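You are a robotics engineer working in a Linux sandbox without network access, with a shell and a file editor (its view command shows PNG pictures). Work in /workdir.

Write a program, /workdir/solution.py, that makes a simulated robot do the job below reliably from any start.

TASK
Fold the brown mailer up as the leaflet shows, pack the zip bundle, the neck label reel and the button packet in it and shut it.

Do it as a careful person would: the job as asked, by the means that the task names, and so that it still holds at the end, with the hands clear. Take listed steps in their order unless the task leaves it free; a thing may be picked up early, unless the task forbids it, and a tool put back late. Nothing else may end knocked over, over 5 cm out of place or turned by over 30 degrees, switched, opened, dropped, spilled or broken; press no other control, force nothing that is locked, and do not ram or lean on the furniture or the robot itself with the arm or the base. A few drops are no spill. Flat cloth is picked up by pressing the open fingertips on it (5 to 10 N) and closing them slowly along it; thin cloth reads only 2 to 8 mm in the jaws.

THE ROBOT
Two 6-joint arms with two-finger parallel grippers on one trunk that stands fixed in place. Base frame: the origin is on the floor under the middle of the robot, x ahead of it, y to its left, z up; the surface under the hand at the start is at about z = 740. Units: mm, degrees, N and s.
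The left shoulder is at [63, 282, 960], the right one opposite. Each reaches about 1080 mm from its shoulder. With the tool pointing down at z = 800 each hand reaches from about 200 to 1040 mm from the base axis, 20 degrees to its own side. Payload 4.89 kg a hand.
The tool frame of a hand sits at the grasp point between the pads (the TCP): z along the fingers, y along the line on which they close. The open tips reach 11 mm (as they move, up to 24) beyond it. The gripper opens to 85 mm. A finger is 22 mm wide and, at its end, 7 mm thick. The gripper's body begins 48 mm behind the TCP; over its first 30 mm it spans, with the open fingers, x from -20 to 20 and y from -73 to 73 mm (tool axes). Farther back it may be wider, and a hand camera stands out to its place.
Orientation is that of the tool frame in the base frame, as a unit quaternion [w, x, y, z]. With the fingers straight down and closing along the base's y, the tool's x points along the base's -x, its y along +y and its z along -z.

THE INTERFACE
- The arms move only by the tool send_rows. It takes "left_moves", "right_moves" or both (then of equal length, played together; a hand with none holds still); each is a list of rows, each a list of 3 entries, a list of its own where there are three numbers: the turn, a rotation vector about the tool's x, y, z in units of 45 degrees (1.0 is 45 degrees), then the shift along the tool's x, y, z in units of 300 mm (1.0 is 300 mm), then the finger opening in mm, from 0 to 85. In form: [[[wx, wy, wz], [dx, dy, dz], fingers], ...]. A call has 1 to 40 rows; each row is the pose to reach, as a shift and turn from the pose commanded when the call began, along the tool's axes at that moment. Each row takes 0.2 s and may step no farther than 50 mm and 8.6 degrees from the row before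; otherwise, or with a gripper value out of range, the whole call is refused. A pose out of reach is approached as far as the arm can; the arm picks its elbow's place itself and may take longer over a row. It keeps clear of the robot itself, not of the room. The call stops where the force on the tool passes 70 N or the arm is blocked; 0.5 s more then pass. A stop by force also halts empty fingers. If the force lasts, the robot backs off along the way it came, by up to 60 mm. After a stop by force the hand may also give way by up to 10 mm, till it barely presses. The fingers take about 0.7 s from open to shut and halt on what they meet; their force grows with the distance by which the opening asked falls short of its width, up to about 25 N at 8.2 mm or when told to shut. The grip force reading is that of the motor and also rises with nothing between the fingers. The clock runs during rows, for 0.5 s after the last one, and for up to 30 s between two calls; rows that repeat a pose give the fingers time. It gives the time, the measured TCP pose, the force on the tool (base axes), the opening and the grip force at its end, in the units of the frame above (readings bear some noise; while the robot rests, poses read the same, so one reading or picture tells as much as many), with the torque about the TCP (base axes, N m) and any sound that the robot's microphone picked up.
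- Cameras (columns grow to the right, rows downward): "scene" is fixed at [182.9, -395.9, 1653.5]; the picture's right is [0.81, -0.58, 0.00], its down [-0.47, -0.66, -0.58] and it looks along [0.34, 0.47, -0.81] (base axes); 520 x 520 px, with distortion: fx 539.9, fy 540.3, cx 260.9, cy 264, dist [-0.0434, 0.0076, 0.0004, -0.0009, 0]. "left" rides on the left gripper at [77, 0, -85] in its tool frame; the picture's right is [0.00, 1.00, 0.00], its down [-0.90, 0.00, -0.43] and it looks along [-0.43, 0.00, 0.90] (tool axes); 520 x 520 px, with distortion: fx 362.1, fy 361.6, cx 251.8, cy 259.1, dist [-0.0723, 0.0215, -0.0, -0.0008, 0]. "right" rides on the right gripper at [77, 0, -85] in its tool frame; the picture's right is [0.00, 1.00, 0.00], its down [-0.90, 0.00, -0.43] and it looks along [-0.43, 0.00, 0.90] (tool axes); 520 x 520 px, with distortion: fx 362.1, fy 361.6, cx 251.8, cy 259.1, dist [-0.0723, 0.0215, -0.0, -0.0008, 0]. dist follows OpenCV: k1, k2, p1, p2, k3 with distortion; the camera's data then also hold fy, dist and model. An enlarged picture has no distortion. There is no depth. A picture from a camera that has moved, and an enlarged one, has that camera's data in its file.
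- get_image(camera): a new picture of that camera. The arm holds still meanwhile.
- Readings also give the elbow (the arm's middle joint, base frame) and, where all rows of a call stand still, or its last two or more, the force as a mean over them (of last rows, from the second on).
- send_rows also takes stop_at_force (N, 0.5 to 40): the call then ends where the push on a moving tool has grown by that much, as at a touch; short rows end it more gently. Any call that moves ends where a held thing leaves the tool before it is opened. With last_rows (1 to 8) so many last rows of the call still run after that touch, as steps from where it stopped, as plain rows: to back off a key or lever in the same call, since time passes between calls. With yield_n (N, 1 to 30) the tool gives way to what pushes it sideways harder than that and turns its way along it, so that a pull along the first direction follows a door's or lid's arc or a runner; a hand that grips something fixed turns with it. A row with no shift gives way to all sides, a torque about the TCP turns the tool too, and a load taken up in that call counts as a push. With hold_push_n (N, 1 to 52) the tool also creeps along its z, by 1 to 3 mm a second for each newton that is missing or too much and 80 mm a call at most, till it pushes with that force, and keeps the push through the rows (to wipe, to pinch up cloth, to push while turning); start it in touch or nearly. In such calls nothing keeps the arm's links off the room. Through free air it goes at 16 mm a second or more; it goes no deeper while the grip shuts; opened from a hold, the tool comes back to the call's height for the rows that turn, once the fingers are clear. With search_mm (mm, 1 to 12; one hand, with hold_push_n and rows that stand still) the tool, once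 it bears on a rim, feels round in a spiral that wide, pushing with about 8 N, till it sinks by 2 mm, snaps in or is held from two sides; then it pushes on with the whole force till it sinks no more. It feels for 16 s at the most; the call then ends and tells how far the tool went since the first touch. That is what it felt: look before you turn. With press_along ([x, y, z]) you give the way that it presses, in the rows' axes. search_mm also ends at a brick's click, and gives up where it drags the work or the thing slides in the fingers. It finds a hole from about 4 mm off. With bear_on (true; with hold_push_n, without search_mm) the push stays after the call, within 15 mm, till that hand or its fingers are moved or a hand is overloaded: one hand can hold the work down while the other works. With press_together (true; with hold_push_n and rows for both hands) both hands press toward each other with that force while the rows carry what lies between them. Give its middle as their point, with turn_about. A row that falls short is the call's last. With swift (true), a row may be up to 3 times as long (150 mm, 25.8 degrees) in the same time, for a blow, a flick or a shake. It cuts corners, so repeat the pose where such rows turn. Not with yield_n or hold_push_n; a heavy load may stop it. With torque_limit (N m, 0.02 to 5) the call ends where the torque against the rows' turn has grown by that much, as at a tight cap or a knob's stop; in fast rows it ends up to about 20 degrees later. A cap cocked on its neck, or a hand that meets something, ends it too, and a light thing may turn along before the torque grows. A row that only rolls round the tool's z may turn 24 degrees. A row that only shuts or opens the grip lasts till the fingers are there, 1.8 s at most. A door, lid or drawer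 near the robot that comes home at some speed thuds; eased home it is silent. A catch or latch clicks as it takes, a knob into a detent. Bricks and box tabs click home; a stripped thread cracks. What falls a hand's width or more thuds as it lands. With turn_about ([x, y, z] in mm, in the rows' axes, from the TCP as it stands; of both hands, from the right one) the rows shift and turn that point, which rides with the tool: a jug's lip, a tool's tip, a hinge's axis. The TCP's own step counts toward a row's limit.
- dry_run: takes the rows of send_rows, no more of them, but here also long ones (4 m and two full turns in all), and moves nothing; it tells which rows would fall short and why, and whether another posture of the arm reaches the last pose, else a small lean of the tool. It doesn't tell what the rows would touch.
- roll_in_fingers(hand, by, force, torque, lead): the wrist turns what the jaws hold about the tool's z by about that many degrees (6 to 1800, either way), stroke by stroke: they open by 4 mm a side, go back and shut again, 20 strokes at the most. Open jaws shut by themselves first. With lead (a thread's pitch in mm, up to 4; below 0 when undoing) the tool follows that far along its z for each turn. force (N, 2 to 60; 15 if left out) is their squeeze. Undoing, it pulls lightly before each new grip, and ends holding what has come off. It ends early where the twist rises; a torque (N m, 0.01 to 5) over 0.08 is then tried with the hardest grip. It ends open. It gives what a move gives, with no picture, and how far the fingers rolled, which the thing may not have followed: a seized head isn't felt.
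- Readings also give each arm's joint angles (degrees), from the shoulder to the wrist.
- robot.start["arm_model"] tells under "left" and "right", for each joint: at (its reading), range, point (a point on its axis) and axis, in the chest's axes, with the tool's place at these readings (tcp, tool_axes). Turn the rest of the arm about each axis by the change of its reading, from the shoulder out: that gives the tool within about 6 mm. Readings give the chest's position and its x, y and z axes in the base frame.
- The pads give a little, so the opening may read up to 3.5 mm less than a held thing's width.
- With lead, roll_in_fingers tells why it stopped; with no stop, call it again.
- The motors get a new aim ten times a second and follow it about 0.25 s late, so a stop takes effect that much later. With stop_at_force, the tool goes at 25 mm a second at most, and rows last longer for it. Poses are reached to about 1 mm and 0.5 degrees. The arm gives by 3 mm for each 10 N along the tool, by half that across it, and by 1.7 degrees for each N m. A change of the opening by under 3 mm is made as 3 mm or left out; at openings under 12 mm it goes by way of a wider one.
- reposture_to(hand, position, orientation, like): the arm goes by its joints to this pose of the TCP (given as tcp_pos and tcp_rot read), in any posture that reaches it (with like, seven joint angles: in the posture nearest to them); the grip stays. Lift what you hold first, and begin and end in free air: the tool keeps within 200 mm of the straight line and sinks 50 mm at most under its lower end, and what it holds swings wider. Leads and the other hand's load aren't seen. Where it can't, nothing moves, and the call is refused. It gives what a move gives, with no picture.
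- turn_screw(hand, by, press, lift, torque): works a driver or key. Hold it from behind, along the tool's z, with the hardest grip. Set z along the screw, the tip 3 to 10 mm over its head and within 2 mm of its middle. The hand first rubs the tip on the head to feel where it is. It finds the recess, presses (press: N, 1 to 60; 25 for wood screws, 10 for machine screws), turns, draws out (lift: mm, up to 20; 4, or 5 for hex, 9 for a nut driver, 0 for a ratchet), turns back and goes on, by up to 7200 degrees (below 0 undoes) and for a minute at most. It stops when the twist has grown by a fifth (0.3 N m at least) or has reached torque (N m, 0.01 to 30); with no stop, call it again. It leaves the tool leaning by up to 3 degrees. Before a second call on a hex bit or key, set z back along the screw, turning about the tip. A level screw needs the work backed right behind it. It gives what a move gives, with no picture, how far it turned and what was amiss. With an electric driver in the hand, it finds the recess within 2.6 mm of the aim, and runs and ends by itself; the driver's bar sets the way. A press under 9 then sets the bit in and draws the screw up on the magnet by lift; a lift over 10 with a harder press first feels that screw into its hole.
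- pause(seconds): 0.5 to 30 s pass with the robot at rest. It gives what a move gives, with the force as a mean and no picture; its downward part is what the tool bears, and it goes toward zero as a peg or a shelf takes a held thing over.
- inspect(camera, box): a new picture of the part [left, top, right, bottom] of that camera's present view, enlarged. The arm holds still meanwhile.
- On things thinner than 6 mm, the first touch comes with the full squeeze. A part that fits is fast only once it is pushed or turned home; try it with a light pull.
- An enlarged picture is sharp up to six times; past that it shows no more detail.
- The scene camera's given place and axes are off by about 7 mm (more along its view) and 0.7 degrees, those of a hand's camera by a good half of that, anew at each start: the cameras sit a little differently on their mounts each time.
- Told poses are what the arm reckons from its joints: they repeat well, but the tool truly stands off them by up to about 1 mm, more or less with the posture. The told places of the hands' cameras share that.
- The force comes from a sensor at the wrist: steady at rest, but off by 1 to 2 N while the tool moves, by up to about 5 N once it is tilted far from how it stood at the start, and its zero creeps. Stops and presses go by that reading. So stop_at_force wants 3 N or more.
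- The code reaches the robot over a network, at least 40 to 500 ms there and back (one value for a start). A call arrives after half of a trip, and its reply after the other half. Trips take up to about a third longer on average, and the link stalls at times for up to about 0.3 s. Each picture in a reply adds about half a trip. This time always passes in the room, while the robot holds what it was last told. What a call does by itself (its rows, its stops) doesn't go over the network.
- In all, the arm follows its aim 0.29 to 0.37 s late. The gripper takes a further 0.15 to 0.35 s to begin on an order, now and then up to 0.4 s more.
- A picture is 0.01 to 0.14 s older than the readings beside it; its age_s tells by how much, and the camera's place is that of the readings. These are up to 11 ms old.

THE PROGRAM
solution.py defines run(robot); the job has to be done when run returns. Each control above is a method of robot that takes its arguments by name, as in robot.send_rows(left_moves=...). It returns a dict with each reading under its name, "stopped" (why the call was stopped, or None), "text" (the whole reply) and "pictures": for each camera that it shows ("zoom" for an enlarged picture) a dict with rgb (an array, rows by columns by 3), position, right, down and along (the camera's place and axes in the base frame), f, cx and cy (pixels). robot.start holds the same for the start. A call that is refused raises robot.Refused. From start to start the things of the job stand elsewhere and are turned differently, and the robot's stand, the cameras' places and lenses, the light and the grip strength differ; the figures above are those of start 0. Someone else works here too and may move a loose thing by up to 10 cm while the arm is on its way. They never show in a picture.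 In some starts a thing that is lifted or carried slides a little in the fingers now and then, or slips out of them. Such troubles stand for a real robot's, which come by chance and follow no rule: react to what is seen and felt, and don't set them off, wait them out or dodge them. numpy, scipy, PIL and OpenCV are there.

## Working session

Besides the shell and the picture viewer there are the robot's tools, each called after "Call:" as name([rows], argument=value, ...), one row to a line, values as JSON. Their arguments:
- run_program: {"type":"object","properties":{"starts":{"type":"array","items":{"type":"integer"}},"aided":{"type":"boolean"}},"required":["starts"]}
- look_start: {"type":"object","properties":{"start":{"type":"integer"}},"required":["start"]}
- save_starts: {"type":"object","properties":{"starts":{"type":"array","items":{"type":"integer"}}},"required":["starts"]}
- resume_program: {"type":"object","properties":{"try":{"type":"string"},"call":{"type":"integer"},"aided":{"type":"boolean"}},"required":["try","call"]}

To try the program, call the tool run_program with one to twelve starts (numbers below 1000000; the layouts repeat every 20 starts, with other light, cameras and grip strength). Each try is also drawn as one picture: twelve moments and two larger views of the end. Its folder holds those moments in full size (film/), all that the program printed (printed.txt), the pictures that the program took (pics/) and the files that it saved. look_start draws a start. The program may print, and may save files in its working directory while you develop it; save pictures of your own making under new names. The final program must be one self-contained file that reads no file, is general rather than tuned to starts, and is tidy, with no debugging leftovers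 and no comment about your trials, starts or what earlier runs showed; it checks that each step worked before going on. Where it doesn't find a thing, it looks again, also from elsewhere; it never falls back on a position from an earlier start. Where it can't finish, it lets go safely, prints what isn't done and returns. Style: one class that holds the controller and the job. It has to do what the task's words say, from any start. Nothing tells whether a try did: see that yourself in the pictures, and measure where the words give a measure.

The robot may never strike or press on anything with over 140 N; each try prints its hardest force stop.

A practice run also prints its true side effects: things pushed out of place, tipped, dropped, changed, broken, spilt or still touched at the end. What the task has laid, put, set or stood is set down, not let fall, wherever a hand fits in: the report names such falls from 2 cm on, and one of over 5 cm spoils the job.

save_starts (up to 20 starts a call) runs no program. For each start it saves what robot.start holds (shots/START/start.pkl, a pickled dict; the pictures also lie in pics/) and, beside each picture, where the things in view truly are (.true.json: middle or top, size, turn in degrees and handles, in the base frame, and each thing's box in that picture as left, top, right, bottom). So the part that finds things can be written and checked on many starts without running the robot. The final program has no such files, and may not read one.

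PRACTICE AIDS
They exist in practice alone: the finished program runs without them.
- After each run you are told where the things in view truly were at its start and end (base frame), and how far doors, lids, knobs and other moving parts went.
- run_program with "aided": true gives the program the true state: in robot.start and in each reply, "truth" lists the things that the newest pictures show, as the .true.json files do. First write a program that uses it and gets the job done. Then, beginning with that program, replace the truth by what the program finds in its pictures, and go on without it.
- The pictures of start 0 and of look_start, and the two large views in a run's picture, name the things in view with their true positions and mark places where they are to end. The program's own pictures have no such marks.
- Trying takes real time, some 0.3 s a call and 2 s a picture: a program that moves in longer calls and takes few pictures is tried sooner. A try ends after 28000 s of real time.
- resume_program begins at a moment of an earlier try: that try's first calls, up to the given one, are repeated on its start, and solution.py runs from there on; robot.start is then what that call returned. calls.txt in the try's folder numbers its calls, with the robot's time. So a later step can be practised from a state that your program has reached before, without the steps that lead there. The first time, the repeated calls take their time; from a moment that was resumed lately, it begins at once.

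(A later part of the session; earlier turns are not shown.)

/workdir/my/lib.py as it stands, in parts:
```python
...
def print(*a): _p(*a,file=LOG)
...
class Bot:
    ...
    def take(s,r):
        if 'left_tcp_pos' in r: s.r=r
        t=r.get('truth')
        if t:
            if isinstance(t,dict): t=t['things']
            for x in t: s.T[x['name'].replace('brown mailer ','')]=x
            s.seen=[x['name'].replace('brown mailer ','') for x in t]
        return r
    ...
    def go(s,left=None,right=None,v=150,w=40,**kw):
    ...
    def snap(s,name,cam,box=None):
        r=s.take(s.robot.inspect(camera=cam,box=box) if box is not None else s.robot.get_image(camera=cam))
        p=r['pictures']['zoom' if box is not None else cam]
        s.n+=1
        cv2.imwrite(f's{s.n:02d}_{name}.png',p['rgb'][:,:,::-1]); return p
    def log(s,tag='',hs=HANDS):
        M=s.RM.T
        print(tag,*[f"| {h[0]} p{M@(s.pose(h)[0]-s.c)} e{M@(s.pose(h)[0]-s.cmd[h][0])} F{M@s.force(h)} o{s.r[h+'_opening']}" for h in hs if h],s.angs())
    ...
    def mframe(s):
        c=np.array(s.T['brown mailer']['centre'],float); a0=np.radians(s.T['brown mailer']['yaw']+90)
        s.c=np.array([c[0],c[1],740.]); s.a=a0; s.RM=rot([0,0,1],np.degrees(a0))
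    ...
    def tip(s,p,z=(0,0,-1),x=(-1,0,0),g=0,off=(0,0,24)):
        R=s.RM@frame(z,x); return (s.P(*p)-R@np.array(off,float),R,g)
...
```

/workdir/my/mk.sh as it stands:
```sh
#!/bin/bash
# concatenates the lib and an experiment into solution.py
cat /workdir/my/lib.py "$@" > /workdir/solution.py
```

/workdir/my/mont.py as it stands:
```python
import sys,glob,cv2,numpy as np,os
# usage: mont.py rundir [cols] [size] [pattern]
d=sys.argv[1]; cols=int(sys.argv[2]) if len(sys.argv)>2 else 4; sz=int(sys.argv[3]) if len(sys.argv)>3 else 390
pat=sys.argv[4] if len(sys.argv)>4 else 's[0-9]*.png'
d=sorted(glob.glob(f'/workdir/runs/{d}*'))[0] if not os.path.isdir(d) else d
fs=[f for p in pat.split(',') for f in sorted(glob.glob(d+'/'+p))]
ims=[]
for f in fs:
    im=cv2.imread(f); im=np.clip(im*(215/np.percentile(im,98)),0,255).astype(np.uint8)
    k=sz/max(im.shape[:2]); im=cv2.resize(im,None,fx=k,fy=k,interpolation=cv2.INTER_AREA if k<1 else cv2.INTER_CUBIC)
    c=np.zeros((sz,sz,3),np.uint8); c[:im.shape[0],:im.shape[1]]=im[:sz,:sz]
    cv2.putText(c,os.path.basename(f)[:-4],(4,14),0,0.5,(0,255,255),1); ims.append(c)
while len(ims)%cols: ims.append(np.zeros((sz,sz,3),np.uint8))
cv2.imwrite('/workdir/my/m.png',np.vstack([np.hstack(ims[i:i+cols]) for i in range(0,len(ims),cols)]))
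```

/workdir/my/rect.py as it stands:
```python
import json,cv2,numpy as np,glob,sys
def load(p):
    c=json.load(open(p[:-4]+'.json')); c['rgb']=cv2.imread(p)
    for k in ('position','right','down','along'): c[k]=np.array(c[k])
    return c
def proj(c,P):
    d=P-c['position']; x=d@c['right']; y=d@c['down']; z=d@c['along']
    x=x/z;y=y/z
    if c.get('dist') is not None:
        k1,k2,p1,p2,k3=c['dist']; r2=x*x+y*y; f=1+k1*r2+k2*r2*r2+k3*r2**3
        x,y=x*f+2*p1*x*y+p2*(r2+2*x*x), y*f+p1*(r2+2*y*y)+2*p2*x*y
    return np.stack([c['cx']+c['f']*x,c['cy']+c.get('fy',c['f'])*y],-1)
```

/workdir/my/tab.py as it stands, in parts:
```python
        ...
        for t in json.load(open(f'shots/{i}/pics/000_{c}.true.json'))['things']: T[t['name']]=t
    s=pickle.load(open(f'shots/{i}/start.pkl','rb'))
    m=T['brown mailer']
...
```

```bash
cd /workdir; grep -v STOP runs/007*/log.txt
```

```text
closed y 0 tcpz 23.8 down in tool [  0.  -0. 100.] expected 24.0 F [ 0.1 -0.3 -0.1] 0.0
closed y 15 tcpz 24.1 down in tool [ -0. -26.  97.] expected 23.2 F [ 0.  -0.1  0. ] 0.0
closed y 30 tcpz 22.9 down in tool [  0. -50.  87.] expected 20.8 F [ 0.1 -0.1  0.7] 0.0
closed y 45 tcpz 20.2 down in tool [  0. -71.  71.] expected 17.0 F [0.  0.8 0.5] 0.0
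closed y 60 tcpz 22.2 down in tool [  0. -87.  50.] expected 12.0 F [-0.2 -0.4  0.2] 0.0
open y 45 tcpz 41.8 down in tool [ -0. -71.  71.] expected 37.8 F [-0.5  1.1  0.9] 85.1
open y 30 tcpz 32.9 down in tool [ -0. -50.  87.] expected 30.8 F [-0.7  0.5  1.6] 85.1
open y 15 tcpz 23.0 down in tool [ -0. -26.  97.] expected 21.6 F [-0.5  0.2 -0.2] 85.1
open y 3 tcpz 13.2 down in tool [  0.  -5. 100.] expected 13.2 F [0.7 0.6 0. ] 85.1
closed x 15 tcpz 25.9 down in tool [26. -1. 97.] expected 26.0 F [ 0.5 -0.8 -0.1] 0.0
closed x 30 tcpz 26.3 down in tool [50. -1. 87.] expected 26.3 F [-0.1 -0.1  0. ] 0.0
```

```bash
cd /workdir
cat > my/e2.py <<'E'
def run(robot):
    b=Bot(robot); b.mframe(); R=['right']
    def hold(p,zl,x):
        b.go(left=[b.tip((*p,60),zl,x),b.tip((*p,10),zl,x)])
        b.go(left=[b.tip((*p,-5),zl,x)],v=10,stop_at_force=8)
        b.go(left=[(None,)]*5,hold_push_n=30,bear_on=True)
    def lift(name,e,d,L,pre,steps):
        d=np.array([*d,0.]); e=np.array([*e,0.]); x=np.cross([0,0,1],d)
        T=lambda s,zz:b.tip(e+d*(s-4.6)+[0,0,zz],(0,0,-1),x)
        b.go(right=[T(-6,100),T(-6,6)])
        b.go(right=[T(-6,-5)],v=5,stop_at_force=4)
        z0=(b.cmd['right'][0]-T(-6,0)[0])[2]-0.4; print(name,'z0',z0)
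        b.go(right=[T(pre,z0)],v=5); b.log('push',R)
        for h in steps:
            b.go(right=[T(pre+L-np.sqrt(L*L-h*h),z0+h)],v=15); b.log(h,R)
        b.snap(name,'scene',[220,240,380,400])
        p,Rr=b.cmd['right']
        b.go(right=[(p-b.RM@d*(20+L-np.sqrt(L*L-h*h)),)],v=20); b.log('rel',R)
        b.go(right=[T(-30,120)]); b.log('rel',R)
    hold((0,-30),(0,-0.4,-1),(-1,0,0))
    b.snap('edge','scene',[300,240,380,320]); print(b.seen)
    lift('inner',(0,-240),(0,1),147,4,(3,6,10,15,20,30,40,50))
    b.go(left=[b.tip((0,-30,40),(0,-0.4,-1),(-1,0,0))])
    hold((35,-30),(-0.25,-0.35,-1),(0,1,0))
    b.snap('edge','scene',[220,290,290,360])
    lift('front',(-125,-30),(1,0),71,4,(3,6,10,15,20,30,40,50))
E
my/mk.sh my/e2.py
```

```text
(no output)
```

Call:
run_program(starts=[1], aided=true)

```text
start 1: the program ran to its end; ended at 76 s after 37 calls; force stops 0; side effects: trims box is still touched; picture: runs/008_start1/film.png
truly, at the start (base frame, mm): brown mailer middle [522.0, 34.0, 741.0], turned -99.0 degrees; zip bundle middle [428.0, 399.0, 748.0], turned 126.0 degrees; brown mailer inside top [526.0, 34.0, 743.0], turned -99.0 degrees; neck label reel middle [400.0, -248.0, 748.0], turned -98.0 degrees; button packet middle [542.0, -274.0, 748.0], turned 82.0 degrees; brown mailer right lid wing middle [681.0, -99.0, 741.0], turned to 0.0 degrees (shut 90.0, open 0.0); brown mailer right back ear middle [592.0, -91.0, 741.0], turned to 0.0 degrees (shut 90.0, open 0.0); brown mailer right inner wall middle [491.0, -169.0, 741.0], turned to 0.0 degrees (shut 90.0, open 0.0); brown mailer right wall top middle [497.0, -132.0, 741.0], turned to 0.0 degrees (shut 90.0, open 0.0); brown mailer right outer wall middle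 [503.0, -93.0, 741.0], turned to -0.0 degrees (shut 90.0, open 0.0); brown mailer lid middle [698.0, 8.0, 741.0], turned to -0.0 degrees (shut 90.0, open 0.0); brown mailer tuck flap middle [781.0, -5.0, 741.0], turned to -0.0 degrees (shut 90.0, open 0.0); brown mailer back wall middle [611.0, 21.0, 741.0], turned to -0.0 degrees (shut 90.0, open 0.0); brown mailer left inner wall middle [553.0, 238.0, 741.0], turned to 0.0 degrees (shut 90.0, open 0.0); brown mailer left wall top middle [547.0, 200.0, 741.0], turned to 0.0 degrees (shut 90.0, open 0.0); brown mailer left back ear middle [626.0, 134.0, 741.0], turned to 0.0 degrees (shut 90.0, open 0.0)
truly, at the end (base frame, mm): brown mailer middle [523.0, 32.0, 741.0], turned -99.0 degrees; brown mailer inside top [527.0, 31.0, 743.0], turned -99.0 degrees; button packet middle [542.0, -274.0, 748.0], turned 82.0 degrees; brown mailer back wall middle [611.0, 18.0, 741.0], turned to 0.0 degrees (shut 90.0, open 0.0); brown mailer right back ear middle [593.0, -94.0, 742.0], turned to 0.0 degrees (shut 90.0, open 0.0); brown mailer right outer wall middle [503.0, -96.0, 742.0], turned to 0.5 degrees (shut 90.0, open 0.0); brown mailer front wall middle [436.0, 45.0, 753.0], turned to 19.1 degrees (shut 90.0, open 0.0); brown mailer lid middle [698.0, 5.0, 741.0], turned to -0.0 degrees (shut 90.0, open 0.0); brown mailer left back ear middle [627.0, 131.0, 742.0], turned to 0.0 degrees (shut 90.0, open 0.0); brown mailer right wall top middle [498.0, -134.0, 742.0], turned to 0.0 degrees (shut 90.0, open 0.0); brown mailer right front ear middle [420.0, -68.0, 753.0], turned to 0.0 degrees (shut 90.0, open 0.0); brown mailer left outer wall middle [542.0, 159.0, 742.0], turned to 0.0 degrees (shut 90.0, open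 0.0); brown mailer right lid wing middle [681.0, -102.0, 742.0], turned to 0.0 degrees (shut 90.0, open 0.0); brown mailer left front ear middle [454.0, 157.0, 753.0], turned to 0.0 degrees (shut 90.0, open 0.0); brown mailer right inner wall middle [492.0, -172.0, 743.0], turned to 0.2 degrees (shut 90.0, open 0.0); brown mailer left lid wing middle [714.0, 113.0, 742.0], turned to 0.0 degrees (shut 90.0, open 0.0)
truly, parts that move: brown mailer right lid wing turns from 90 (shut) to 0 (open) degrees: 0 at the start, 0 to 0 on the way, 0 at the end; brown mailer right back ear turns from 90 (shut) to 0 (open) degrees: 0 at the start, 0 to 0 on the way, 0 at the end; brown mailer right inner wall turns from 90 (shut) to 0 (open) degrees: 0 at the start, 0 to 14.3 on the way, 0.2 at the end; brown mailer right wall top turns from 90 (shut) to 0 (open) degrees: 0 at the start, 0 to 14.4 on the way, 0 at the end; brown mailer right outer wall turns from 90 (shut) to 0 (open) degrees: -0 at the start, -0 to 6.5 on the way, 0.5 at the end; brown mailer lid turns from 90 (shut) to 0 (open) degrees: -0 at the start, -0 to -0 on the way, -0 at the end; brown mailer tuck flap turns from 90 (shut) to 0 (open) degrees: -0 at the start, -0 to -0 on the way, -0 at the end; brown mailer back wall turns from 90 (shut) to 0 (open) degrees: -0 at the start, -0 to -0 on the way, 0 at the end
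```

```bash
cd /workdir; grep -v STOP runs/008*/log.txt; python3 my/mont.py 008 4 390
```

```text
['brown mailer', 'zip bundle', 'inside', 'neck label reel', 'button packet', 'front wall', 'back wall', 'right outer wall', 'right front ear', 'right back ear', 'right wall top', 'left outer wall', 'left front ear', 'left back ear', 'lid', 'right inner wall']
inner z0 -0.19999999999995455
push | r p[  -0.4 -245.4   24.1] e[-0.4 -4.8  0.3] F[ -1.3 -14.6   4.2] o0.0 
3 | r p[  -0.5 -245.4   25.8] e[-0.5 -4.8 -1. ] F[ -0.8 -13.6  -0.4] o0.0 rI=1 rT=1
6 | r p[  -0.4 -245.    29. ] e[-0.4 -4.5 -0.8] F[ -0.2 -15.3   0.2] o0.0 rI=2 rT=2
10 | r p[  -0.4 -244.7   33.2] e[-0.4 -4.4 -0.6] F[ -0.6 -13.    1. ] o0.0 rI=4 rT=4
15 | r p[  -0.5 -243.9   38.2] e[-0.5 -4.  -0.6] F[ -1.  -12.4   1.2] o0.0 rI=6 rT=6
20 | r p[  -0.6 -243.1   43.8] e[-0.6 -3.9 -0. ] F[ -0.5 -10.1   2.1] o0.0 rI=8 rT=8
30 | r p[  -0.4 -239.7   53.8] e[-0.4 -2.2 -0. ] F[-1.  -7.3  1.8] o0.0 rI=12 rT=12
40 | r p[  -0.5 -236.4   64. ] e[-0.5 -1.3  0.2] F[-1.4 -4.3  0.6] o0.0 rI=14 rO=2 rT=14
50 | r p[  -0.4 -233.4   73.5] e[-0.4 -1.6 -0.3] F[-1.1 -3.4  0.3] o0.0 rI=14 rO=6 rT=14
rel | r p[   0.2 -261.2   73.8] e[ 0.2 -0.6 -0. ] F[-0.1 -0.  -0.5] o0.0 rO=1
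rel | r p[   0.8 -274.8  143.2] e[ 0.8 -0.2 -0.8] F[-0.2 -0.2 -0.6] o0.0 rO=1
front z0 -0.1000000000000455
push | r p[-128.9  -31.1   24.1] e[-3.3 -1.1  0.2] F[-9.8 -1.4  3.7] o0.0 
3 | r p[-129.1  -31.2   25.1] e[-3.6 -1.2 -1.8] F[-8.4  0.1 -1. ] o0.0 f=1
6 | r p[-128.5  -31.1   28.2] e[-3.2 -1.1 -1.7] F[-9.2 -0.1 -1.1] o0.0 f=3
10 | r p[-128.   -31.2   31.8] e[-3.1 -1.2 -2.1] F[-9.3  1.1 -1.6] o0.0 f=6
15 | r p[-127.2  -31.1   36.9] e[-3.2 -1.1 -2. ] F[-8.2 -0.1 -1.9] o0.0 f=11
20 | r p[-126.   -31.4   42.1] e[-3.3 -1.4 -1.8] F[-8.9  0.  -1.8] o0.0 f=15
30 | r p[-122.6  -31.5   52.3] e[-3.6 -1.5 -1.6] F[-9.9 -1.1 -0.2] o0.0 f=24
40 | r p[-116.5  -31.3   63.3] e[-3.3 -1.3 -0.6] F[-8.6 -1.8  0.3] o0.0 f=34
50 | r p[-108.   -31.4   74. ] e[-3.  -1.4  0.1] F[-8.4 -1.8  2.4] o0.0 f=45
rel | r p[-145.2  -30.6   73.1] e[ 0.4 -0.6 -0.8] F[ 0.9 -0.3 -0.1] o0.0 f=19
rel | r p[-160.   -31.2  143.1] e[-0.4 -1.2 -0.9] F[-0.4  0.2 -1. ] o0.0 f=19
```

```bash
cd /workdir
cat >> my/lib.py <<'E'
    def hold(s,h,p,z,x,g=0,F=30):
        off=(0,0,24 if g<10 else 11 if g>80 else 22)
        s.go(**{h:[s.tip((*p,110),z,x,g,off),s.tip((*p,14),z,x,g,off)]})
        s.go(**{h:[s.tip((*p,-5),z,x,g,off)]},v=10,stop_at_force=8)
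        s.go(**{h:[(None,)]*5},hold_push_n=F,bear_on=True)
    def fing(s,p,d,lean,side=1):
        # tip edge at p, finger leaning outward (along d) by lean; side=1: camera on the outer side
        d=np.array(d,float); t=np.radians(lean); f=d*np.sin(t)+np.array([0,0,np.cos(t)])
        return s.tip(p,-f,d*side,0,(-11*side,0,23.8))
    def now(s,k): return s.T[k]['now']
Z=np.array([0,0,1.])
def sd(a): return np.sin(np.radians(a))
def cd(a): return np.cos(np.radians(a))
E
cat > my/e4.py <<'E'
def run(robot):
    b=Bot(robot); b.mframe(); R=['right']
    b.hold('left',(35,-25),(-0.3,-0.3,-1),(0,1,0))
    b.snap('edge','scene',[220,290,290,360])
    h=np.array([-54,-25,1.4]); d=np.array([-1,0,0.]); L=71
    def face(phi,r): return h+r*(d*cd(phi)+Z*sd(phi))-1.4*(-d*sd(phi)+Z*cd(phi))
    F=lambda p,l:b.fing(p,d,l)
    b.go(right=[F(face(0,L+6)+100*Z,0),F(face(0,L+6)+6*Z,0)])
    b.go(right=[F(face(0,L+6)-5*Z,0)],v=5,stop_at_force=4)
    z0=(b.cmd['right'][0]-F(face(0,L+6),0)[0])[2]-0.4; print('z0',z0)
    b.go(right=[F(face(0,L-4)+z0*Z,0)],v=5); b.log('push',R)
    for seg in ((2,5,10),(15,20,25,30),(35,40,45),(50,55,60)):
        b.go(right=[F(face(a,L-4)+z0*Z,0) for a in seg],v=20); b.log(seg[-1],R)
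    b.go(right=[F(face(a,L-4+(60-a)*.2),0) for a in (50,40,30)]+[F(face(30,L+10),0)],v=50); b.log('rel',R)
    def push(phi,lean,s=12):
        if lean>=90-phi: return F(face(phi,L-s),lean)
        return F(face(phi,L)-s*(d*sd(lean)+Z*cd(lean)),lean)
    a0=b.now('front wall')
    b.go(right=[F(face(30,L+10)-12*Z,25),push(a0-8,25)],v=60)
    for top in (70,90,105,115,125):
        a0=b.now('front wall')
        b.go(right=[push(a,25) for a in np.linspace(a0-5,top,12)],v=60); b.log(f'top {top}',R)
        if top==90:
            b.take(robot.pause(seconds=10)); b.log('held',R)
        b.go(right=[push(a,25) for a in np.linspace(top,top-45,6)],v=60); b.log('rel',R)
        b.take(robot.pause(seconds=5)); b.log('later',R)
    b.take(robot.pause(seconds=30)); b.log('later',R)
    b.take(robot.pause(seconds=30)); b.log('later',R)
    b.snap('end','scene',[190,240,330,380])
E
my/mk.sh my/e4.py
cat > my/tops.py <<'E'
import sys; sys.path.insert(0,'my')
from rect import *
xs=np.arange(1100,200,-3.); ys=np.arange(700,-500,-3.)
P=np.stack(np.broadcast_arrays(xs[:,None],ys[None,:],740.),-1)
o=[]
for i in range(20):
    c=load(f'shots/{i}/pics/000_scene.png'); import pickle
    c['rgb']=pickle.load(open(f'shots/{i}/start.pkl','rb'))['pictures']['scene']['rgb'][:,:,::-1].copy()
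    q=proj(c,P).astype(np.float32); im=cv2.remap(c['rgb'],q[...,0],q[...,1],cv2.INTER_CUBIC)
    im=np.clip(im*(220/np.percentile(im,98)),0,255).astype(np.uint8)
    for x in range(300,1100,100):
        for y in range(-400,700,100): cv2.circle(im,(int((700-y)/3),int((1100-x)/3)),2 if (x==500 and y==0) else 1,(0,0,255),-1)
    cv2.putText(im,str(i),(4,16),0,0.6,(0,255,255),2); o.append(im)
cv2.imwrite('my/tops.png',np.vstack([np.hstack(o[i:i+4]) for i in range(0,20,4)]))
E
python3 my/tops.py
```

```text
(no output)
```

Call:
run_program(starts=[1], aided=true)

```text
start 1: the program ran to its end; ended at 176 s after 32 calls; force stops 1, the hardest at 76 N; side effects: trims box is still touched; picture: runs/009_start1/film.png
truly, at the start (base frame, mm): brown mailer middle [522.0, 34.0, 741.0], turned -99.0 degrees; zip bundle middle [428.0, 399.0, 748.0], turned 126.0 degrees; brown mailer inside top [526.0, 34.0, 743.0], turned -99.0 degrees; neck label reel middle [400.0, -248.0, 748.0], turned -98.0 degrees; button packet middle [542.0, -274.0, 748.0], turned 82.0 degrees; brown mailer right lid wing middle [681.0, -99.0, 741.0], turned to 0.0 degrees (shut 90.0, open 0.0); brown mailer right back ear middle [592.0, -91.0, 741.0], turned to 0.0 degrees (shut 90.0, open 0.0); brown mailer right inner wall middle [491.0, -169.0, 741.0], turned to 0.0 degrees (shut 90.0, open 0.0); brown mailer right wall top middle [497.0, -132.0, 741.0], turned to 0.0 degrees (shut 90.0, open 0.0); brown mailer right outer wall middle [503.0, -93.0, 741.0], turned to -0.0 degrees (shut 90.0, open 0.0); brown mailer lid middle [698.0, 8.0, 741.0], turned to -0.0 degrees (shut 90.0, open 0.0); brown mailer tuck flap middle [781.0, -5.0, 741.0], turned to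 -0.0 degrees (shut 90.0, open 0.0); brown mailer back wall middle [611.0, 21.0, 741.0], turned to -0.0 degrees (shut 90.0, open 0.0); brown mailer left inner wall middle [553.0, 238.0, 741.0], turned to 0.0 degrees (shut 90.0, open 0.0); brown mailer left wall top middle [547.0, 200.0, 741.0], turned to 0.0 degrees (shut 90.0, open 0.0); brown mailer left back ear middle [626.0, 134.0, 741.0], turned to 0.0 degrees (shut 90.0, open 0.0)
truly, at the end (base frame, mm): brown mailer middle [523.0, 34.0, 741.0], turned -99.0 degrees; brown mailer inside top [527.0, 33.0, 743.0], turned -99.0 degrees; neck label reel middle [400.0, -248.0, 748.0], turned -98.0 degrees; button packet middle [542.0, -274.0, 748.0], turned 82.0 degrees; brown mailer back wall middle [611.0, 20.0, 741.0], turned to 0.0 degrees (shut 90.0, open 0.0); brown mailer front wall middle [435.0, 47.0, 742.0], turned to 0.0 degrees (shut 90.0, open 0.0); brown mailer right back ear middle [593.0, -92.0, 742.0], turned to 0.0 degrees (shut 90.0, open 0.0); brown mailer right front ear middle [419.0, -66.0, 742.0], turned to 0.1 degrees (shut 90.0, open 0.0); brown mailer right outer wall middle [503.0, -94.0, 742.0], turned to 0.0 degrees (shut 90.0, open 0.0); brown mailer lid middle [698.0, 7.0, 741.0], turned to 0.0 degrees (shut 90.0, open 0.0); brown mailer left back ear middle [627.0, 133.0, 741.0], turned to 0.0 degrees (shut 90.0, open 0.0); brown mailer right wall top middle [498.0, -132.0, 742.0], turned to -0.0 degrees (shut 90.0, open 0.0); brown mailer left outer wall middle [542.0, 161.0, 741.0], turned to -0.0 degrees (shut 90.0, open 0.0); brown mailer left front ear middle [453.0, 159.0, 742.0], turned to 0.0 degrees (shut 90.0, open 0.0); brown mailer right lid wing middle [682.0, -100.0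, 742.0], turned to 0.0 degrees (shut 90.0, open 0.0); brown mailer left lid wing middle [714.0, 114.0, 741.0], turned to 0.0 degrees (shut 90.0, open 0.0)
truly, parts that move: brown mailer right lid wing turns from 90 (shut) to 0 (open) degrees: 0 at the start, 0 to 0 on the way, 0 at the end; brown mailer right back ear turns from 90 (shut) to 0 (open) degrees: 0 at the start, 0 to 0 on the way, 0 at the end; brown mailer right inner wall turns from 90 (shut) to 0 (open) degrees: 0 at the start, 0 to 0 on the way, 0 at the end; brown mailer right wall top turns from 90 (shut) to 0 (open) degrees: 0 at the start, 0 to 0 on the way, -0 at the end; brown mailer right outer wall turns from 90 (shut) to 0 (open) degrees: -0 at the start, -0 to -0 on the way, 0 at the end; brown mailer lid turns from 90 (shut) to 0 (open) degrees: -0 at the start, -0 to -0 on the way, 0 at the end; brown mailer tuck flap turns from 90 (shut) to 0 (open) degrees: -0 at the start, -0 to -0 on the way, -0 at the end; brown mailer back wall turns from 90 (shut) to 0 (open) degrees: -0 at the start, -0 to -0 on the way, 0 at the end
```

```bash
cd /workdir; grep -v STOP runs/009*/log.txt
```

```text
z0 -0.09999999999993181
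push | r p[-135.1  -25.2   24. ] e[-3.1 -0.2  0.3] F[-8.1 -1.8  4. ] o0.0 
10 | r p[-134.4  -25.1   34.1] e[-3.2 -0.1 -1.3] F[-5.5  0.2 -1.1] o0.0 f=7
30 | r p[-124.6  -25.1   57. ] e[-0.9 -0.1 -0.4] F[-0.8 -0.  -0.3] o0.0 
45 | r p[-114.1  -25.2   71.5] e[-0.7 -0.2  0. ] F[-0.6  0.4 -0.4] o0.0 
60 | r p[-99.7 -24.9  82. ] e[-0.   0.1 -0.4] F[-0.7  0.2 -0.6] o0.0 
rel | r p[-136.6  -25.6   64.2] e[-0.7 -0.6 -0.3] F[ 0.4  0.2 -0.4] o0.0 
top 70 | r p[-95.6 -25.   73.3] e[-0.  0.  0.] F[ 0.  -0.7  1. ] o0.0 
rel | r p[-134.1  -24.9   35.5] e[-0.2  0.1 -0.7] F[ 0.5 -1.   2.6] o0.0 
later | r p[-133.7  -25.    35.2] e[ 0.2 -0.  -1. ] F[ 0.5 -0.9  2.5] o0.0 
top 90 | r p[-75.8 -24.9  77.3] e[-0.4  0.1 -0. ] F[-0.2 -0.4  2.3] o0.0 
held | r p[-75.8 -24.9  77.4] e[-0.4  0.1  0.1] F[-0.1 -0.8  2.2] o0.0 
rel | r p[-120.   -24.9   56.2] e[ 0.2  0.1 -0.5] F[ 0.4 -0.   2.2] o0.0 
later | r p[-120.1  -25.    56. ] e[ 0.1  0.  -0.7] F[ 0.5 -0.6  2.6] o0.0 
top 105 | r p[-60.  -25.1  75.9] e[ 0.1 -0.1  0.2] F[-0.2 -0.9  1.3] o0.0 
rel | r p[-106.1  -25.2   68.3] e[-0.4 -0.2  0.1] F[ 0.5 -1.5  2.1] o0.0 
later | r p[-105.9  -25.2   68.4] e[-0.2 -0.2  0.2] F[ 0.2 -1.5  2.2] o0.0 
top 115 | r p[-50.3 -24.7  72.4] e[0.1 0.3 0. ] F[-0.7 -1.1  1.9] o0.0 
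rel | r p[-95.3 -25.   73.3] e[ 0.3 -0.   0. ] F[ 0.3 -1.3  1.9] o0.0 
later | r p[-95.4 -25.   73.2] e[ 0.2 -0.  -0.1] F[ 0.4 -0.7  2. ] o0.0 
top 125 | r p[-41.7 -25.1  68.2] e[-0.3 -0.1  0.7] F[-0.1 -1.   1.8] o0.0 
rel | r p[-85.9 -25.3  75.7] e[-0.2 -0.3 -0.5] F[ 0.4 -1.1  1.8] o0.0 
later | r p[-85.7 -25.3  75.7] e[-0.  -0.3 -0.5] F[ 0.6 -0.9  1.5] o0.0 
later | r p[-85.7 -25.3  75.7] e[-0.  -0.3 -0.5] F[ 0.1 -0.8  1.8] o0.0 
later | r p[-85.7 -25.3  75.7] e[-0.  -0.3 -0.5] F[ 0.7 -1.   1.4] o0.0 
```

View /workdir/my/tops.png

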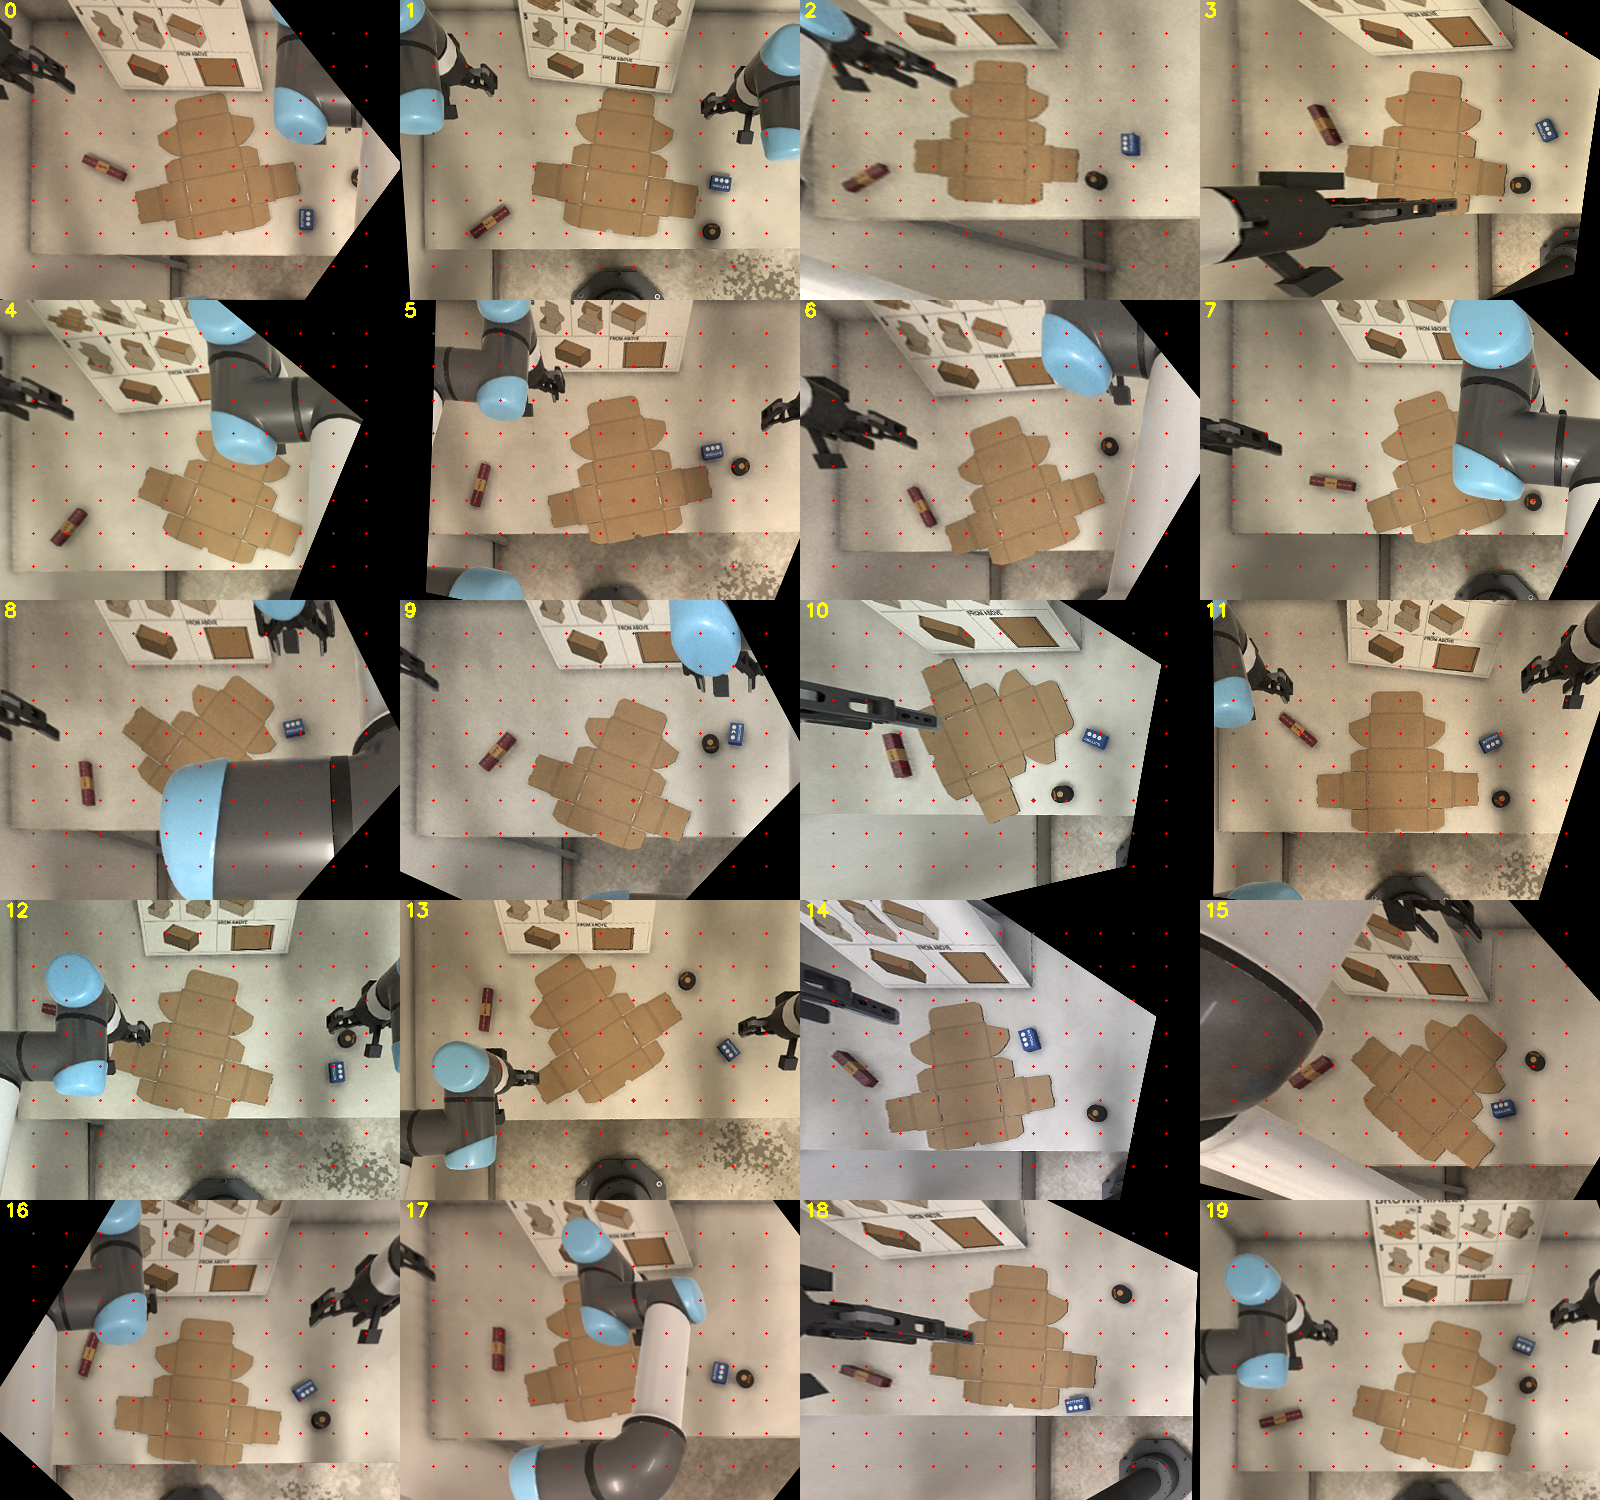

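```bash
cd /workdir
python3 - <<'E'
s=open('/workdir/my/e4.py').read()
s=s.replace("(0,1,0))\n    b.snap","(0,1,0),F=45)\n    b.snap").replace("L-4","L-6.5")
s=s.replace("    a0=b.now('front wall')\n    b.go(right=[F(face(30,L+10)-12","    a0=b.now('front wall')\n    if a0<20: return\n    b.go(right=[F(face(30,L+10)-12")
s=s.replace("(60-a)*.2","(60-a)*.3")
open('/workdir/my/e4.py','w').write(s)
E
my/mk.sh my/e4.py
```

```text
(no output)
```

Call:
run_program(starts=[1], aided=true)

```text
start 1: the program ran to its end; ended at 167 s after 32 calls; force stops 0; side effects: trims box is still touched; trims box front is still touched; picture: runs/010_start1/film.png
truly, at the start (base frame, mm): brown mailer middle [522.0, 34.0, 741.0], turned -99.0 degrees; zip bundle middle [428.0, 399.0, 748.0], turned 126.0 degrees; brown mailer inside top [526.0, 34.0, 743.0], turned -99.0 degrees; neck label reel middle [400.0, -248.0, 748.0], turned -98.0 degrees; button packet middle [542.0, -274.0, 748.0], turned 82.0 degrees; brown mailer right lid wing middle [681.0, -99.0, 741.0], turned to 0.0 degrees (shut 90.0, open 0.0); brown mailer right back ear middle [592.0, -91.0, 741.0], turned to 0.0 degrees (shut 90.0, open 0.0); brown mailer right inner wall middle [491.0, -169.0, 741.0], turned to 0.0 degrees (shut 90.0, open 0.0); brown mailer right wall top middle [497.0, -132.0, 741.0], turned to 0.0 degrees (shut 90.0, open 0.0); brown mailer right outer wall middle [503.0, -93.0, 741.0], turned to -0.0 degrees (shut 90.0, open 0.0); brown mailer lid middle [698.0, 8.0, 741.0], turned to -0.0 degrees (shut 90.0, open 0.0); brown mailer tuck flap middle [781.0, -5.0, 741.0], turned to -0.0 degrees (shut 90.0, open 0.0); brown mailer back wall middle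 [611.0, 21.0, 741.0], turned to -0.0 degrees (shut 90.0, open 0.0); brown mailer left inner wall middle [553.0, 238.0, 741.0], turned to 0.0 degrees (shut 90.0, open 0.0); brown mailer left wall top middle [547.0, 200.0, 741.0], turned to 0.0 degrees (shut 90.0, open 0.0); brown mailer left back ear middle [626.0, 134.0, 741.0], turned to 0.0 degrees (shut 90.0, open 0.0)
truly, at the end (base frame, mm): brown mailer middle [522.0, 32.0, 741.0], turned -99.0 degrees; brown mailer inside top [526.0, 31.0, 743.0], turned -99.0 degrees; neck label reel middle [400.0, -248.0, 748.0], turned -98.0 degrees; button packet middle [542.0, -274.0, 748.0], turned 82.0 degrees; brown mailer front wall middle [462.0, 41.0, 776.0], turned to 79.3 degrees (shut 90.0, open 0.0); brown mailer back wall middle [611.0, 18.0, 741.0], turned to 0.0 degrees (shut 90.0, open 0.0); brown mailer right front ear middle [445.0, -72.0, 775.0], turned to -0.0 degrees (shut 90.0, open 0.0); brown mailer right back ear middle [592.0, -94.0, 741.0], turned to 0.0 degrees (shut 90.0, open 0.0); brown mailer right outer wall middle [502.0, -96.0, 741.0], turned to 0.0 degrees (shut 90.0, open 0.0); brown mailer lid middle [698.0, 5.0, 741.0], turned to -0.0 degrees (shut 90.0, open 0.0); brown mailer left back ear middle [627.0, 131.0, 742.0], turned to 0.0 degrees (shut 90.0, open 0.0); brown mailer left front ear middle [480.0, 154.0, 775.0], turned to -0.0 degrees (shut 90.0, open 0.0); brown mailer right wall top middle [496.0, -134.0, 742.0], turned to -0.0 degrees (shut 90.0, open 0.0); brown mailer left outer wall middle [542.0, 159.0, 742.0], turned to 0.0 degrees (shut 90.0, open 0.0); brown mailer right lid wing middle [680.0, -102.0, 741.0], turned to 0.0 degrees (shut 90.0, open 0.0); brown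 mailer left lid wing middle [714.0, 112.0, 742.0], turned to -0.0 degrees (shut 90.0, open 0.0)
truly, parts that move: brown mailer right lid wing turns from 90 (shut) to 0 (open) degrees: 0 at the start, 0 to 0 on the way, 0 at the end; brown mailer right back ear turns from 90 (shut) to 0 (open) degrees: 0 at the start, 0 to 0 on the way, 0 at the end; brown mailer right inner wall turns from 90 (shut) to 0 (open) degrees: 0 at the start, 0 to 0 on the way, 0 at the end; brown mailer right wall top turns from 90 (shut) to 0 (open) degrees: 0 at the start, 0 to 0 on the way, -0 at the end; brown mailer right outer wall turns from 90 (shut) to 0 (open) degrees: -0 at the start, -0 to -0 on the way, 0 at the end; brown mailer lid turns from 90 (shut) to 0 (open) degrees: -0 at the start, -0 to -0 on the way, -0 at the end; brown mailer tuck flap turns from 90 (shut) to 0 (open) degrees: -0 at the start, -0 to -0 on the way, -0 at the end; brown mailer back wall turns from 90 (shut) to 0 (open) degrees: -0 at the start, -0 to -0 on the way, 0 at the end
```

```bash
cd /workdir; grep -v STOP runs/010*/log.txt
```

```text
z0 -0.09999999999993181
push | r p[-135.2  -25.6   23.9] e[-5.7 -0.6  0.2] F[-12.8  -2.    4.8] o0.0 
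10 | r p[-134.3  -25.4   33.1] e[-5.5 -0.4 -1.8] F[-13.3   1.3  -1.6] o0.0 f=7
30 | r p[-127.5  -25.7   55.9] e[-5.9 -0.7 -0.2] F[-15.5  -2.6   2.2] o0.0 f=27
45 | r p[-117.2  -25.7   71.6] e[-5.6 -0.7  1.9] F[-15.2  -1.4   7.3] o0.0 f=42
60 | r p[-103.   -25.6   84.1] e[-4.5 -0.6  3.8] F[-12.8  -3.2  12.7] o0.0 f=57
rel | r p[-136.6  -25.2   63.8] e[-0.8 -0.2 -0.7] F[0.5 0.1 0.2] o0.0 f=26
top 70 | r p[-97.1 -25.6  73. ] e[-1.6 -0.6 -0.3] F[-3.7 -1.4  0.9] o0.0 f=68
rel | r p[-134.4  -25.4   36. ] e[-0.5 -0.4 -0.2] F[ 0.1 -0.2  2.5] o0.0 f=32
later | r p[-134.3  -25.4   36. ] e[-0.4 -0.4 -0.2] F[ 0.1 -0.3  2.3] o0.0 f=32
top 90 | r p[-76.8 -25.2  77.7] e[-1.4 -0.2  0.4] F[-3.4 -1.   2.7] o0.0 f=88
held | r p[-76.5 -25.4  77.7] e[-1.  -0.4  0.4] F[-3.3 -1.7  2.8] o0.0 f=88
rel | r p[-121.   -25.7   56.7] e[-0.8 -0.7  0. ] F[ 0.5 -0.6  1.7] o0.0 f=51
later | r p[-121.1  -25.8   56.6] e[-0.9 -0.8 -0.1] F[ 1.1 -0.3  2.1] o0.0 f=51
top 105 | r p[-61.1 -25.1  76. ] e[-1.  -0.1  0.3] F[-2.7 -1.7  2.2] o0.0 f=103
rel | r p[-106.   -25.3   67.6] e[-0.4 -0.3 -0.6] F[ 0.2 -1.2  1.6] o0.0 f=59
later | r p[-106.   -25.3   67.6] e[-0.4 -0.3 -0.6] F[ 0.2 -1.3  1.6] o0.0 f=59
top 115 | r p[-51.5 -25.1  72.6] e[-1.2 -0.1  0.2] F[-2.5 -1.7  3.9] o0.0 f=113
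rel | r p[-95.7 -25.5  73.3] e[-0.2 -0.5  0. ] F[ 0.8 -0.5  1.3] o0.0 f=69
later | r p[-95.8 -25.6  72.6] e[-0.3 -0.6 -0.7] F[ 0.  -0.8  1.8] o0.0 f=69
top 125 | r p[-42.  -25.3  68. ] e[-0.6 -0.3  0.5] F[-2.5 -0.6  4.1] o0.0 f=124
rel | r p[-85.7 -25.8  75.5] e[-0.1 -0.8 -0.7] F[-0.4 -0.9  1.4] o0.0 f=79
later | r p[-85.7 -25.7  75.6] e[-0.1 -0.7 -0.6] F[-0.5 -1.2  1.3] o0.0 f=79
later | r p[-85.7 -25.8  75.6] e[-0.1 -0.8 -0.6] F[-0.9 -1.5  1.5] o0.0 f=79
later | r p[-85.7 -25.8  75.6] e[-0.1 -0.8 -0.6] F[-0.1 -0.9  1.4] o0.0 f=79
```

```bash
cd /workdir
cat > my/e5.py <<'E'
def run(robot):
    b=Bot(robot); b.mframe(); R=['right']
    h=np.array([-54,-25,1.4]); d=np.array([-1,0,0.]); L=71
    def face(phi,r): return h+r*(d*cd(phi)+Z*sd(phi))-1.4*(-d*sd(phi)+Z*cd(phi))
    F=lambda p,l:b.fing(p,d,l)
    def push(phi,lean,s=12):
        if lean>=90-phi: return F(face(phi,L-s),lean)
        return F(face(phi,L)-s*(d*sd(lean)+Z*cd(lean)),lean)
    b.go(right=[push(a,25) for a in np.linspace(80,45,6)],v=60); b.log('rel',R)
    b.take(robot.pause(seconds=10)); b.log('later',R)
    for top,wait in ((125,0),(125,20),(140,0),(155,0),(165,0),(165,20)):
        a0=b.now('front wall')
        b.go(right=[push(a,25) for a in np.linspace(a0-5,top,12)],v=80); b.log(f'top {top} {wait}',R)
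        if wait: b.take(robot.pause(seconds=wait)); b.log('held',R)
        b.go(right=[push(a,25) for a in np.linspace(top,top-25,4)],v=80); b.log('  -25',R)
        b.go(right=[push(a,25) for a in np.linspace(top-25,55,8)],v=80); b.log('rel',R)
        b.take(robot.pause(seconds=10)); b.log('later',R)
E
my/mk.sh my/e5.py; tail -3 runs/010*/calls.txt
```

```text
30 135.8 s pause
31 166.7 s pause
32 167.1 s inspect
```

Call:
resume_program(try="010_start1", call=29, aided=true)

```text
start 1: the program ran to its end; ended at 275 s after 28 calls; force stops 0; side effects: trims box is still touched; picture: runs/011_start1/film.png
truly, at the start (base frame, mm): brown mailer middle [522.0, 34.0, 741.0], turned -99.0 degrees; zip bundle middle [428.0, 399.0, 748.0], turned 126.0 degrees; brown mailer inside top [526.0, 34.0, 743.0], turned -99.0 degrees; neck label reel middle [400.0, -248.0, 748.0], turned -98.0 degrees; button packet middle [542.0, -274.0, 748.0], turned 82.0 degrees; brown mailer right lid wing middle [681.0, -99.0, 741.0], turned to 0.0 degrees (shut 90.0, open 0.0); brown mailer right back ear middle [592.0, -91.0, 741.0], turned to 0.0 degrees (shut 90.0, open 0.0); brown mailer right inner wall middle [491.0, -169.0, 741.0], turned to 0.0 degrees (shut 90.0, open 0.0); brown mailer right wall top middle [497.0, -132.0, 741.0], turned to 0.0 degrees (shut 90.0, open 0.0); brown mailer right outer wall middle [503.0, -93.0, 741.0], turned to -0.0 degrees (shut 90.0, open 0.0); brown mailer lid middle [698.0, 8.0, 741.0], turned to -0.0 degrees (shut 90.0, open 0.0); brown mailer tuck flap middle [781.0, -5.0, 741.0], turned to -0.0 degrees (shut 90.0, open 0.0); brown mailer back wall middle [611.0, 21.0, 741.0], turned to -0.0 degrees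 (shut 90.0, open 0.0); brown mailer left inner wall middle [553.0, 238.0, 741.0], turned to 0.0 degrees (shut 90.0, open 0.0); brown mailer left wall top middle [547.0, 200.0, 741.0], turned to 0.0 degrees (shut 90.0, open 0.0); brown mailer left back ear middle [626.0, 134.0, 741.0], turned to 0.0 degrees (shut 90.0, open 0.0)
truly, at the end (base frame, mm): brown mailer middle [522.0, 31.0, 741.0], turned -99.0 degrees; brown mailer inside top [526.0, 30.0, 743.0], turned -99.0 degrees; neck label reel middle [400.0, -248.0, 748.0], turned -98.0 degrees; button packet middle [542.0, -274.0, 748.0], turned 82.0 degrees; brown mailer back wall middle [611.0, 17.0, 741.0], turned to 0.0 degrees (shut 90.0, open 0.0); brown mailer front wall middle [472.0, 39.0, 777.0], turned to 96.0 degrees (shut 90.0, open 0.0); brown mailer right front ear middle [440.0, -65.0, 777.0], turned to -42.6 degrees (shut 90.0, open 0.0); brown mailer right back ear middle [592.0, -95.0, 741.0], turned to 0.0 degrees (shut 90.0, open 0.0); brown mailer right outer wall middle [502.0, -96.0, 741.0], turned to 0.0 degrees (shut 90.0, open 0.0); brown mailer lid middle [697.0, 4.0, 741.0], turned to -0.0 degrees (shut 90.0, open 0.0); brown mailer left front ear middle [473.0, 148.0, 777.0], turned to -42.6 degrees (shut 90.0, open 0.0); brown mailer left back ear middle [627.0, 130.0, 742.0], turned to 0.0 degrees (shut 90.0, open 0.0); brown mailer right wall top middle [496.0, -135.0, 742.0], turned to -0.0 degrees (shut 90.0, open 0.0); brown mailer left outer wall middle [542.0, 159.0, 742.0], turned to 0.0 degrees (shut 90.0, open 0.0); brown mailer right lid wing middle [680.0, -103.0, 741.0], turned to 0.0 degrees (shut 90.0, open 0.0); brown mailer left lid wing middle [714.0, 111.0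, 742.0], turned to -0.0 degrees (shut 90.0, open 0.0)
truly, parts that move: brown mailer right lid wing turns from 90 (shut) to 0 (open) degrees: 0 at the start, 0 to 0 on the way, 0 at the end; brown mailer right back ear turns from 90 (shut) to 0 (open) degrees: 0 at the start, 0 to 0 on the way, 0 at the end; brown mailer right inner wall turns from 90 (shut) to 0 (open) degrees: 0 at the start, 0 to 0 on the way, 0 at the end; brown mailer right wall top turns from 90 (shut) to 0 (open) degrees: 0 at the start, 0 to 0 on the way, -0 at the end; brown mailer right outer wall turns from 90 (shut) to 0 (open) degrees: -0 at the start, -0 to -0 on the way, 0 at the end; brown mailer lid turns from 90 (shut) to 0 (open) degrees: -0 at the start, -0 to -0 on the way, -0 at the end; brown mailer tuck flap turns from 90 (shut) to 0 (open) degrees: -0 at the start, -0 to -0 on the way, -0 at the end; brown mailer back wall turns from 90 (shut) to 0 (open) degrees: -0 at the start, -0 to -0 on the way, 0 at the end
```

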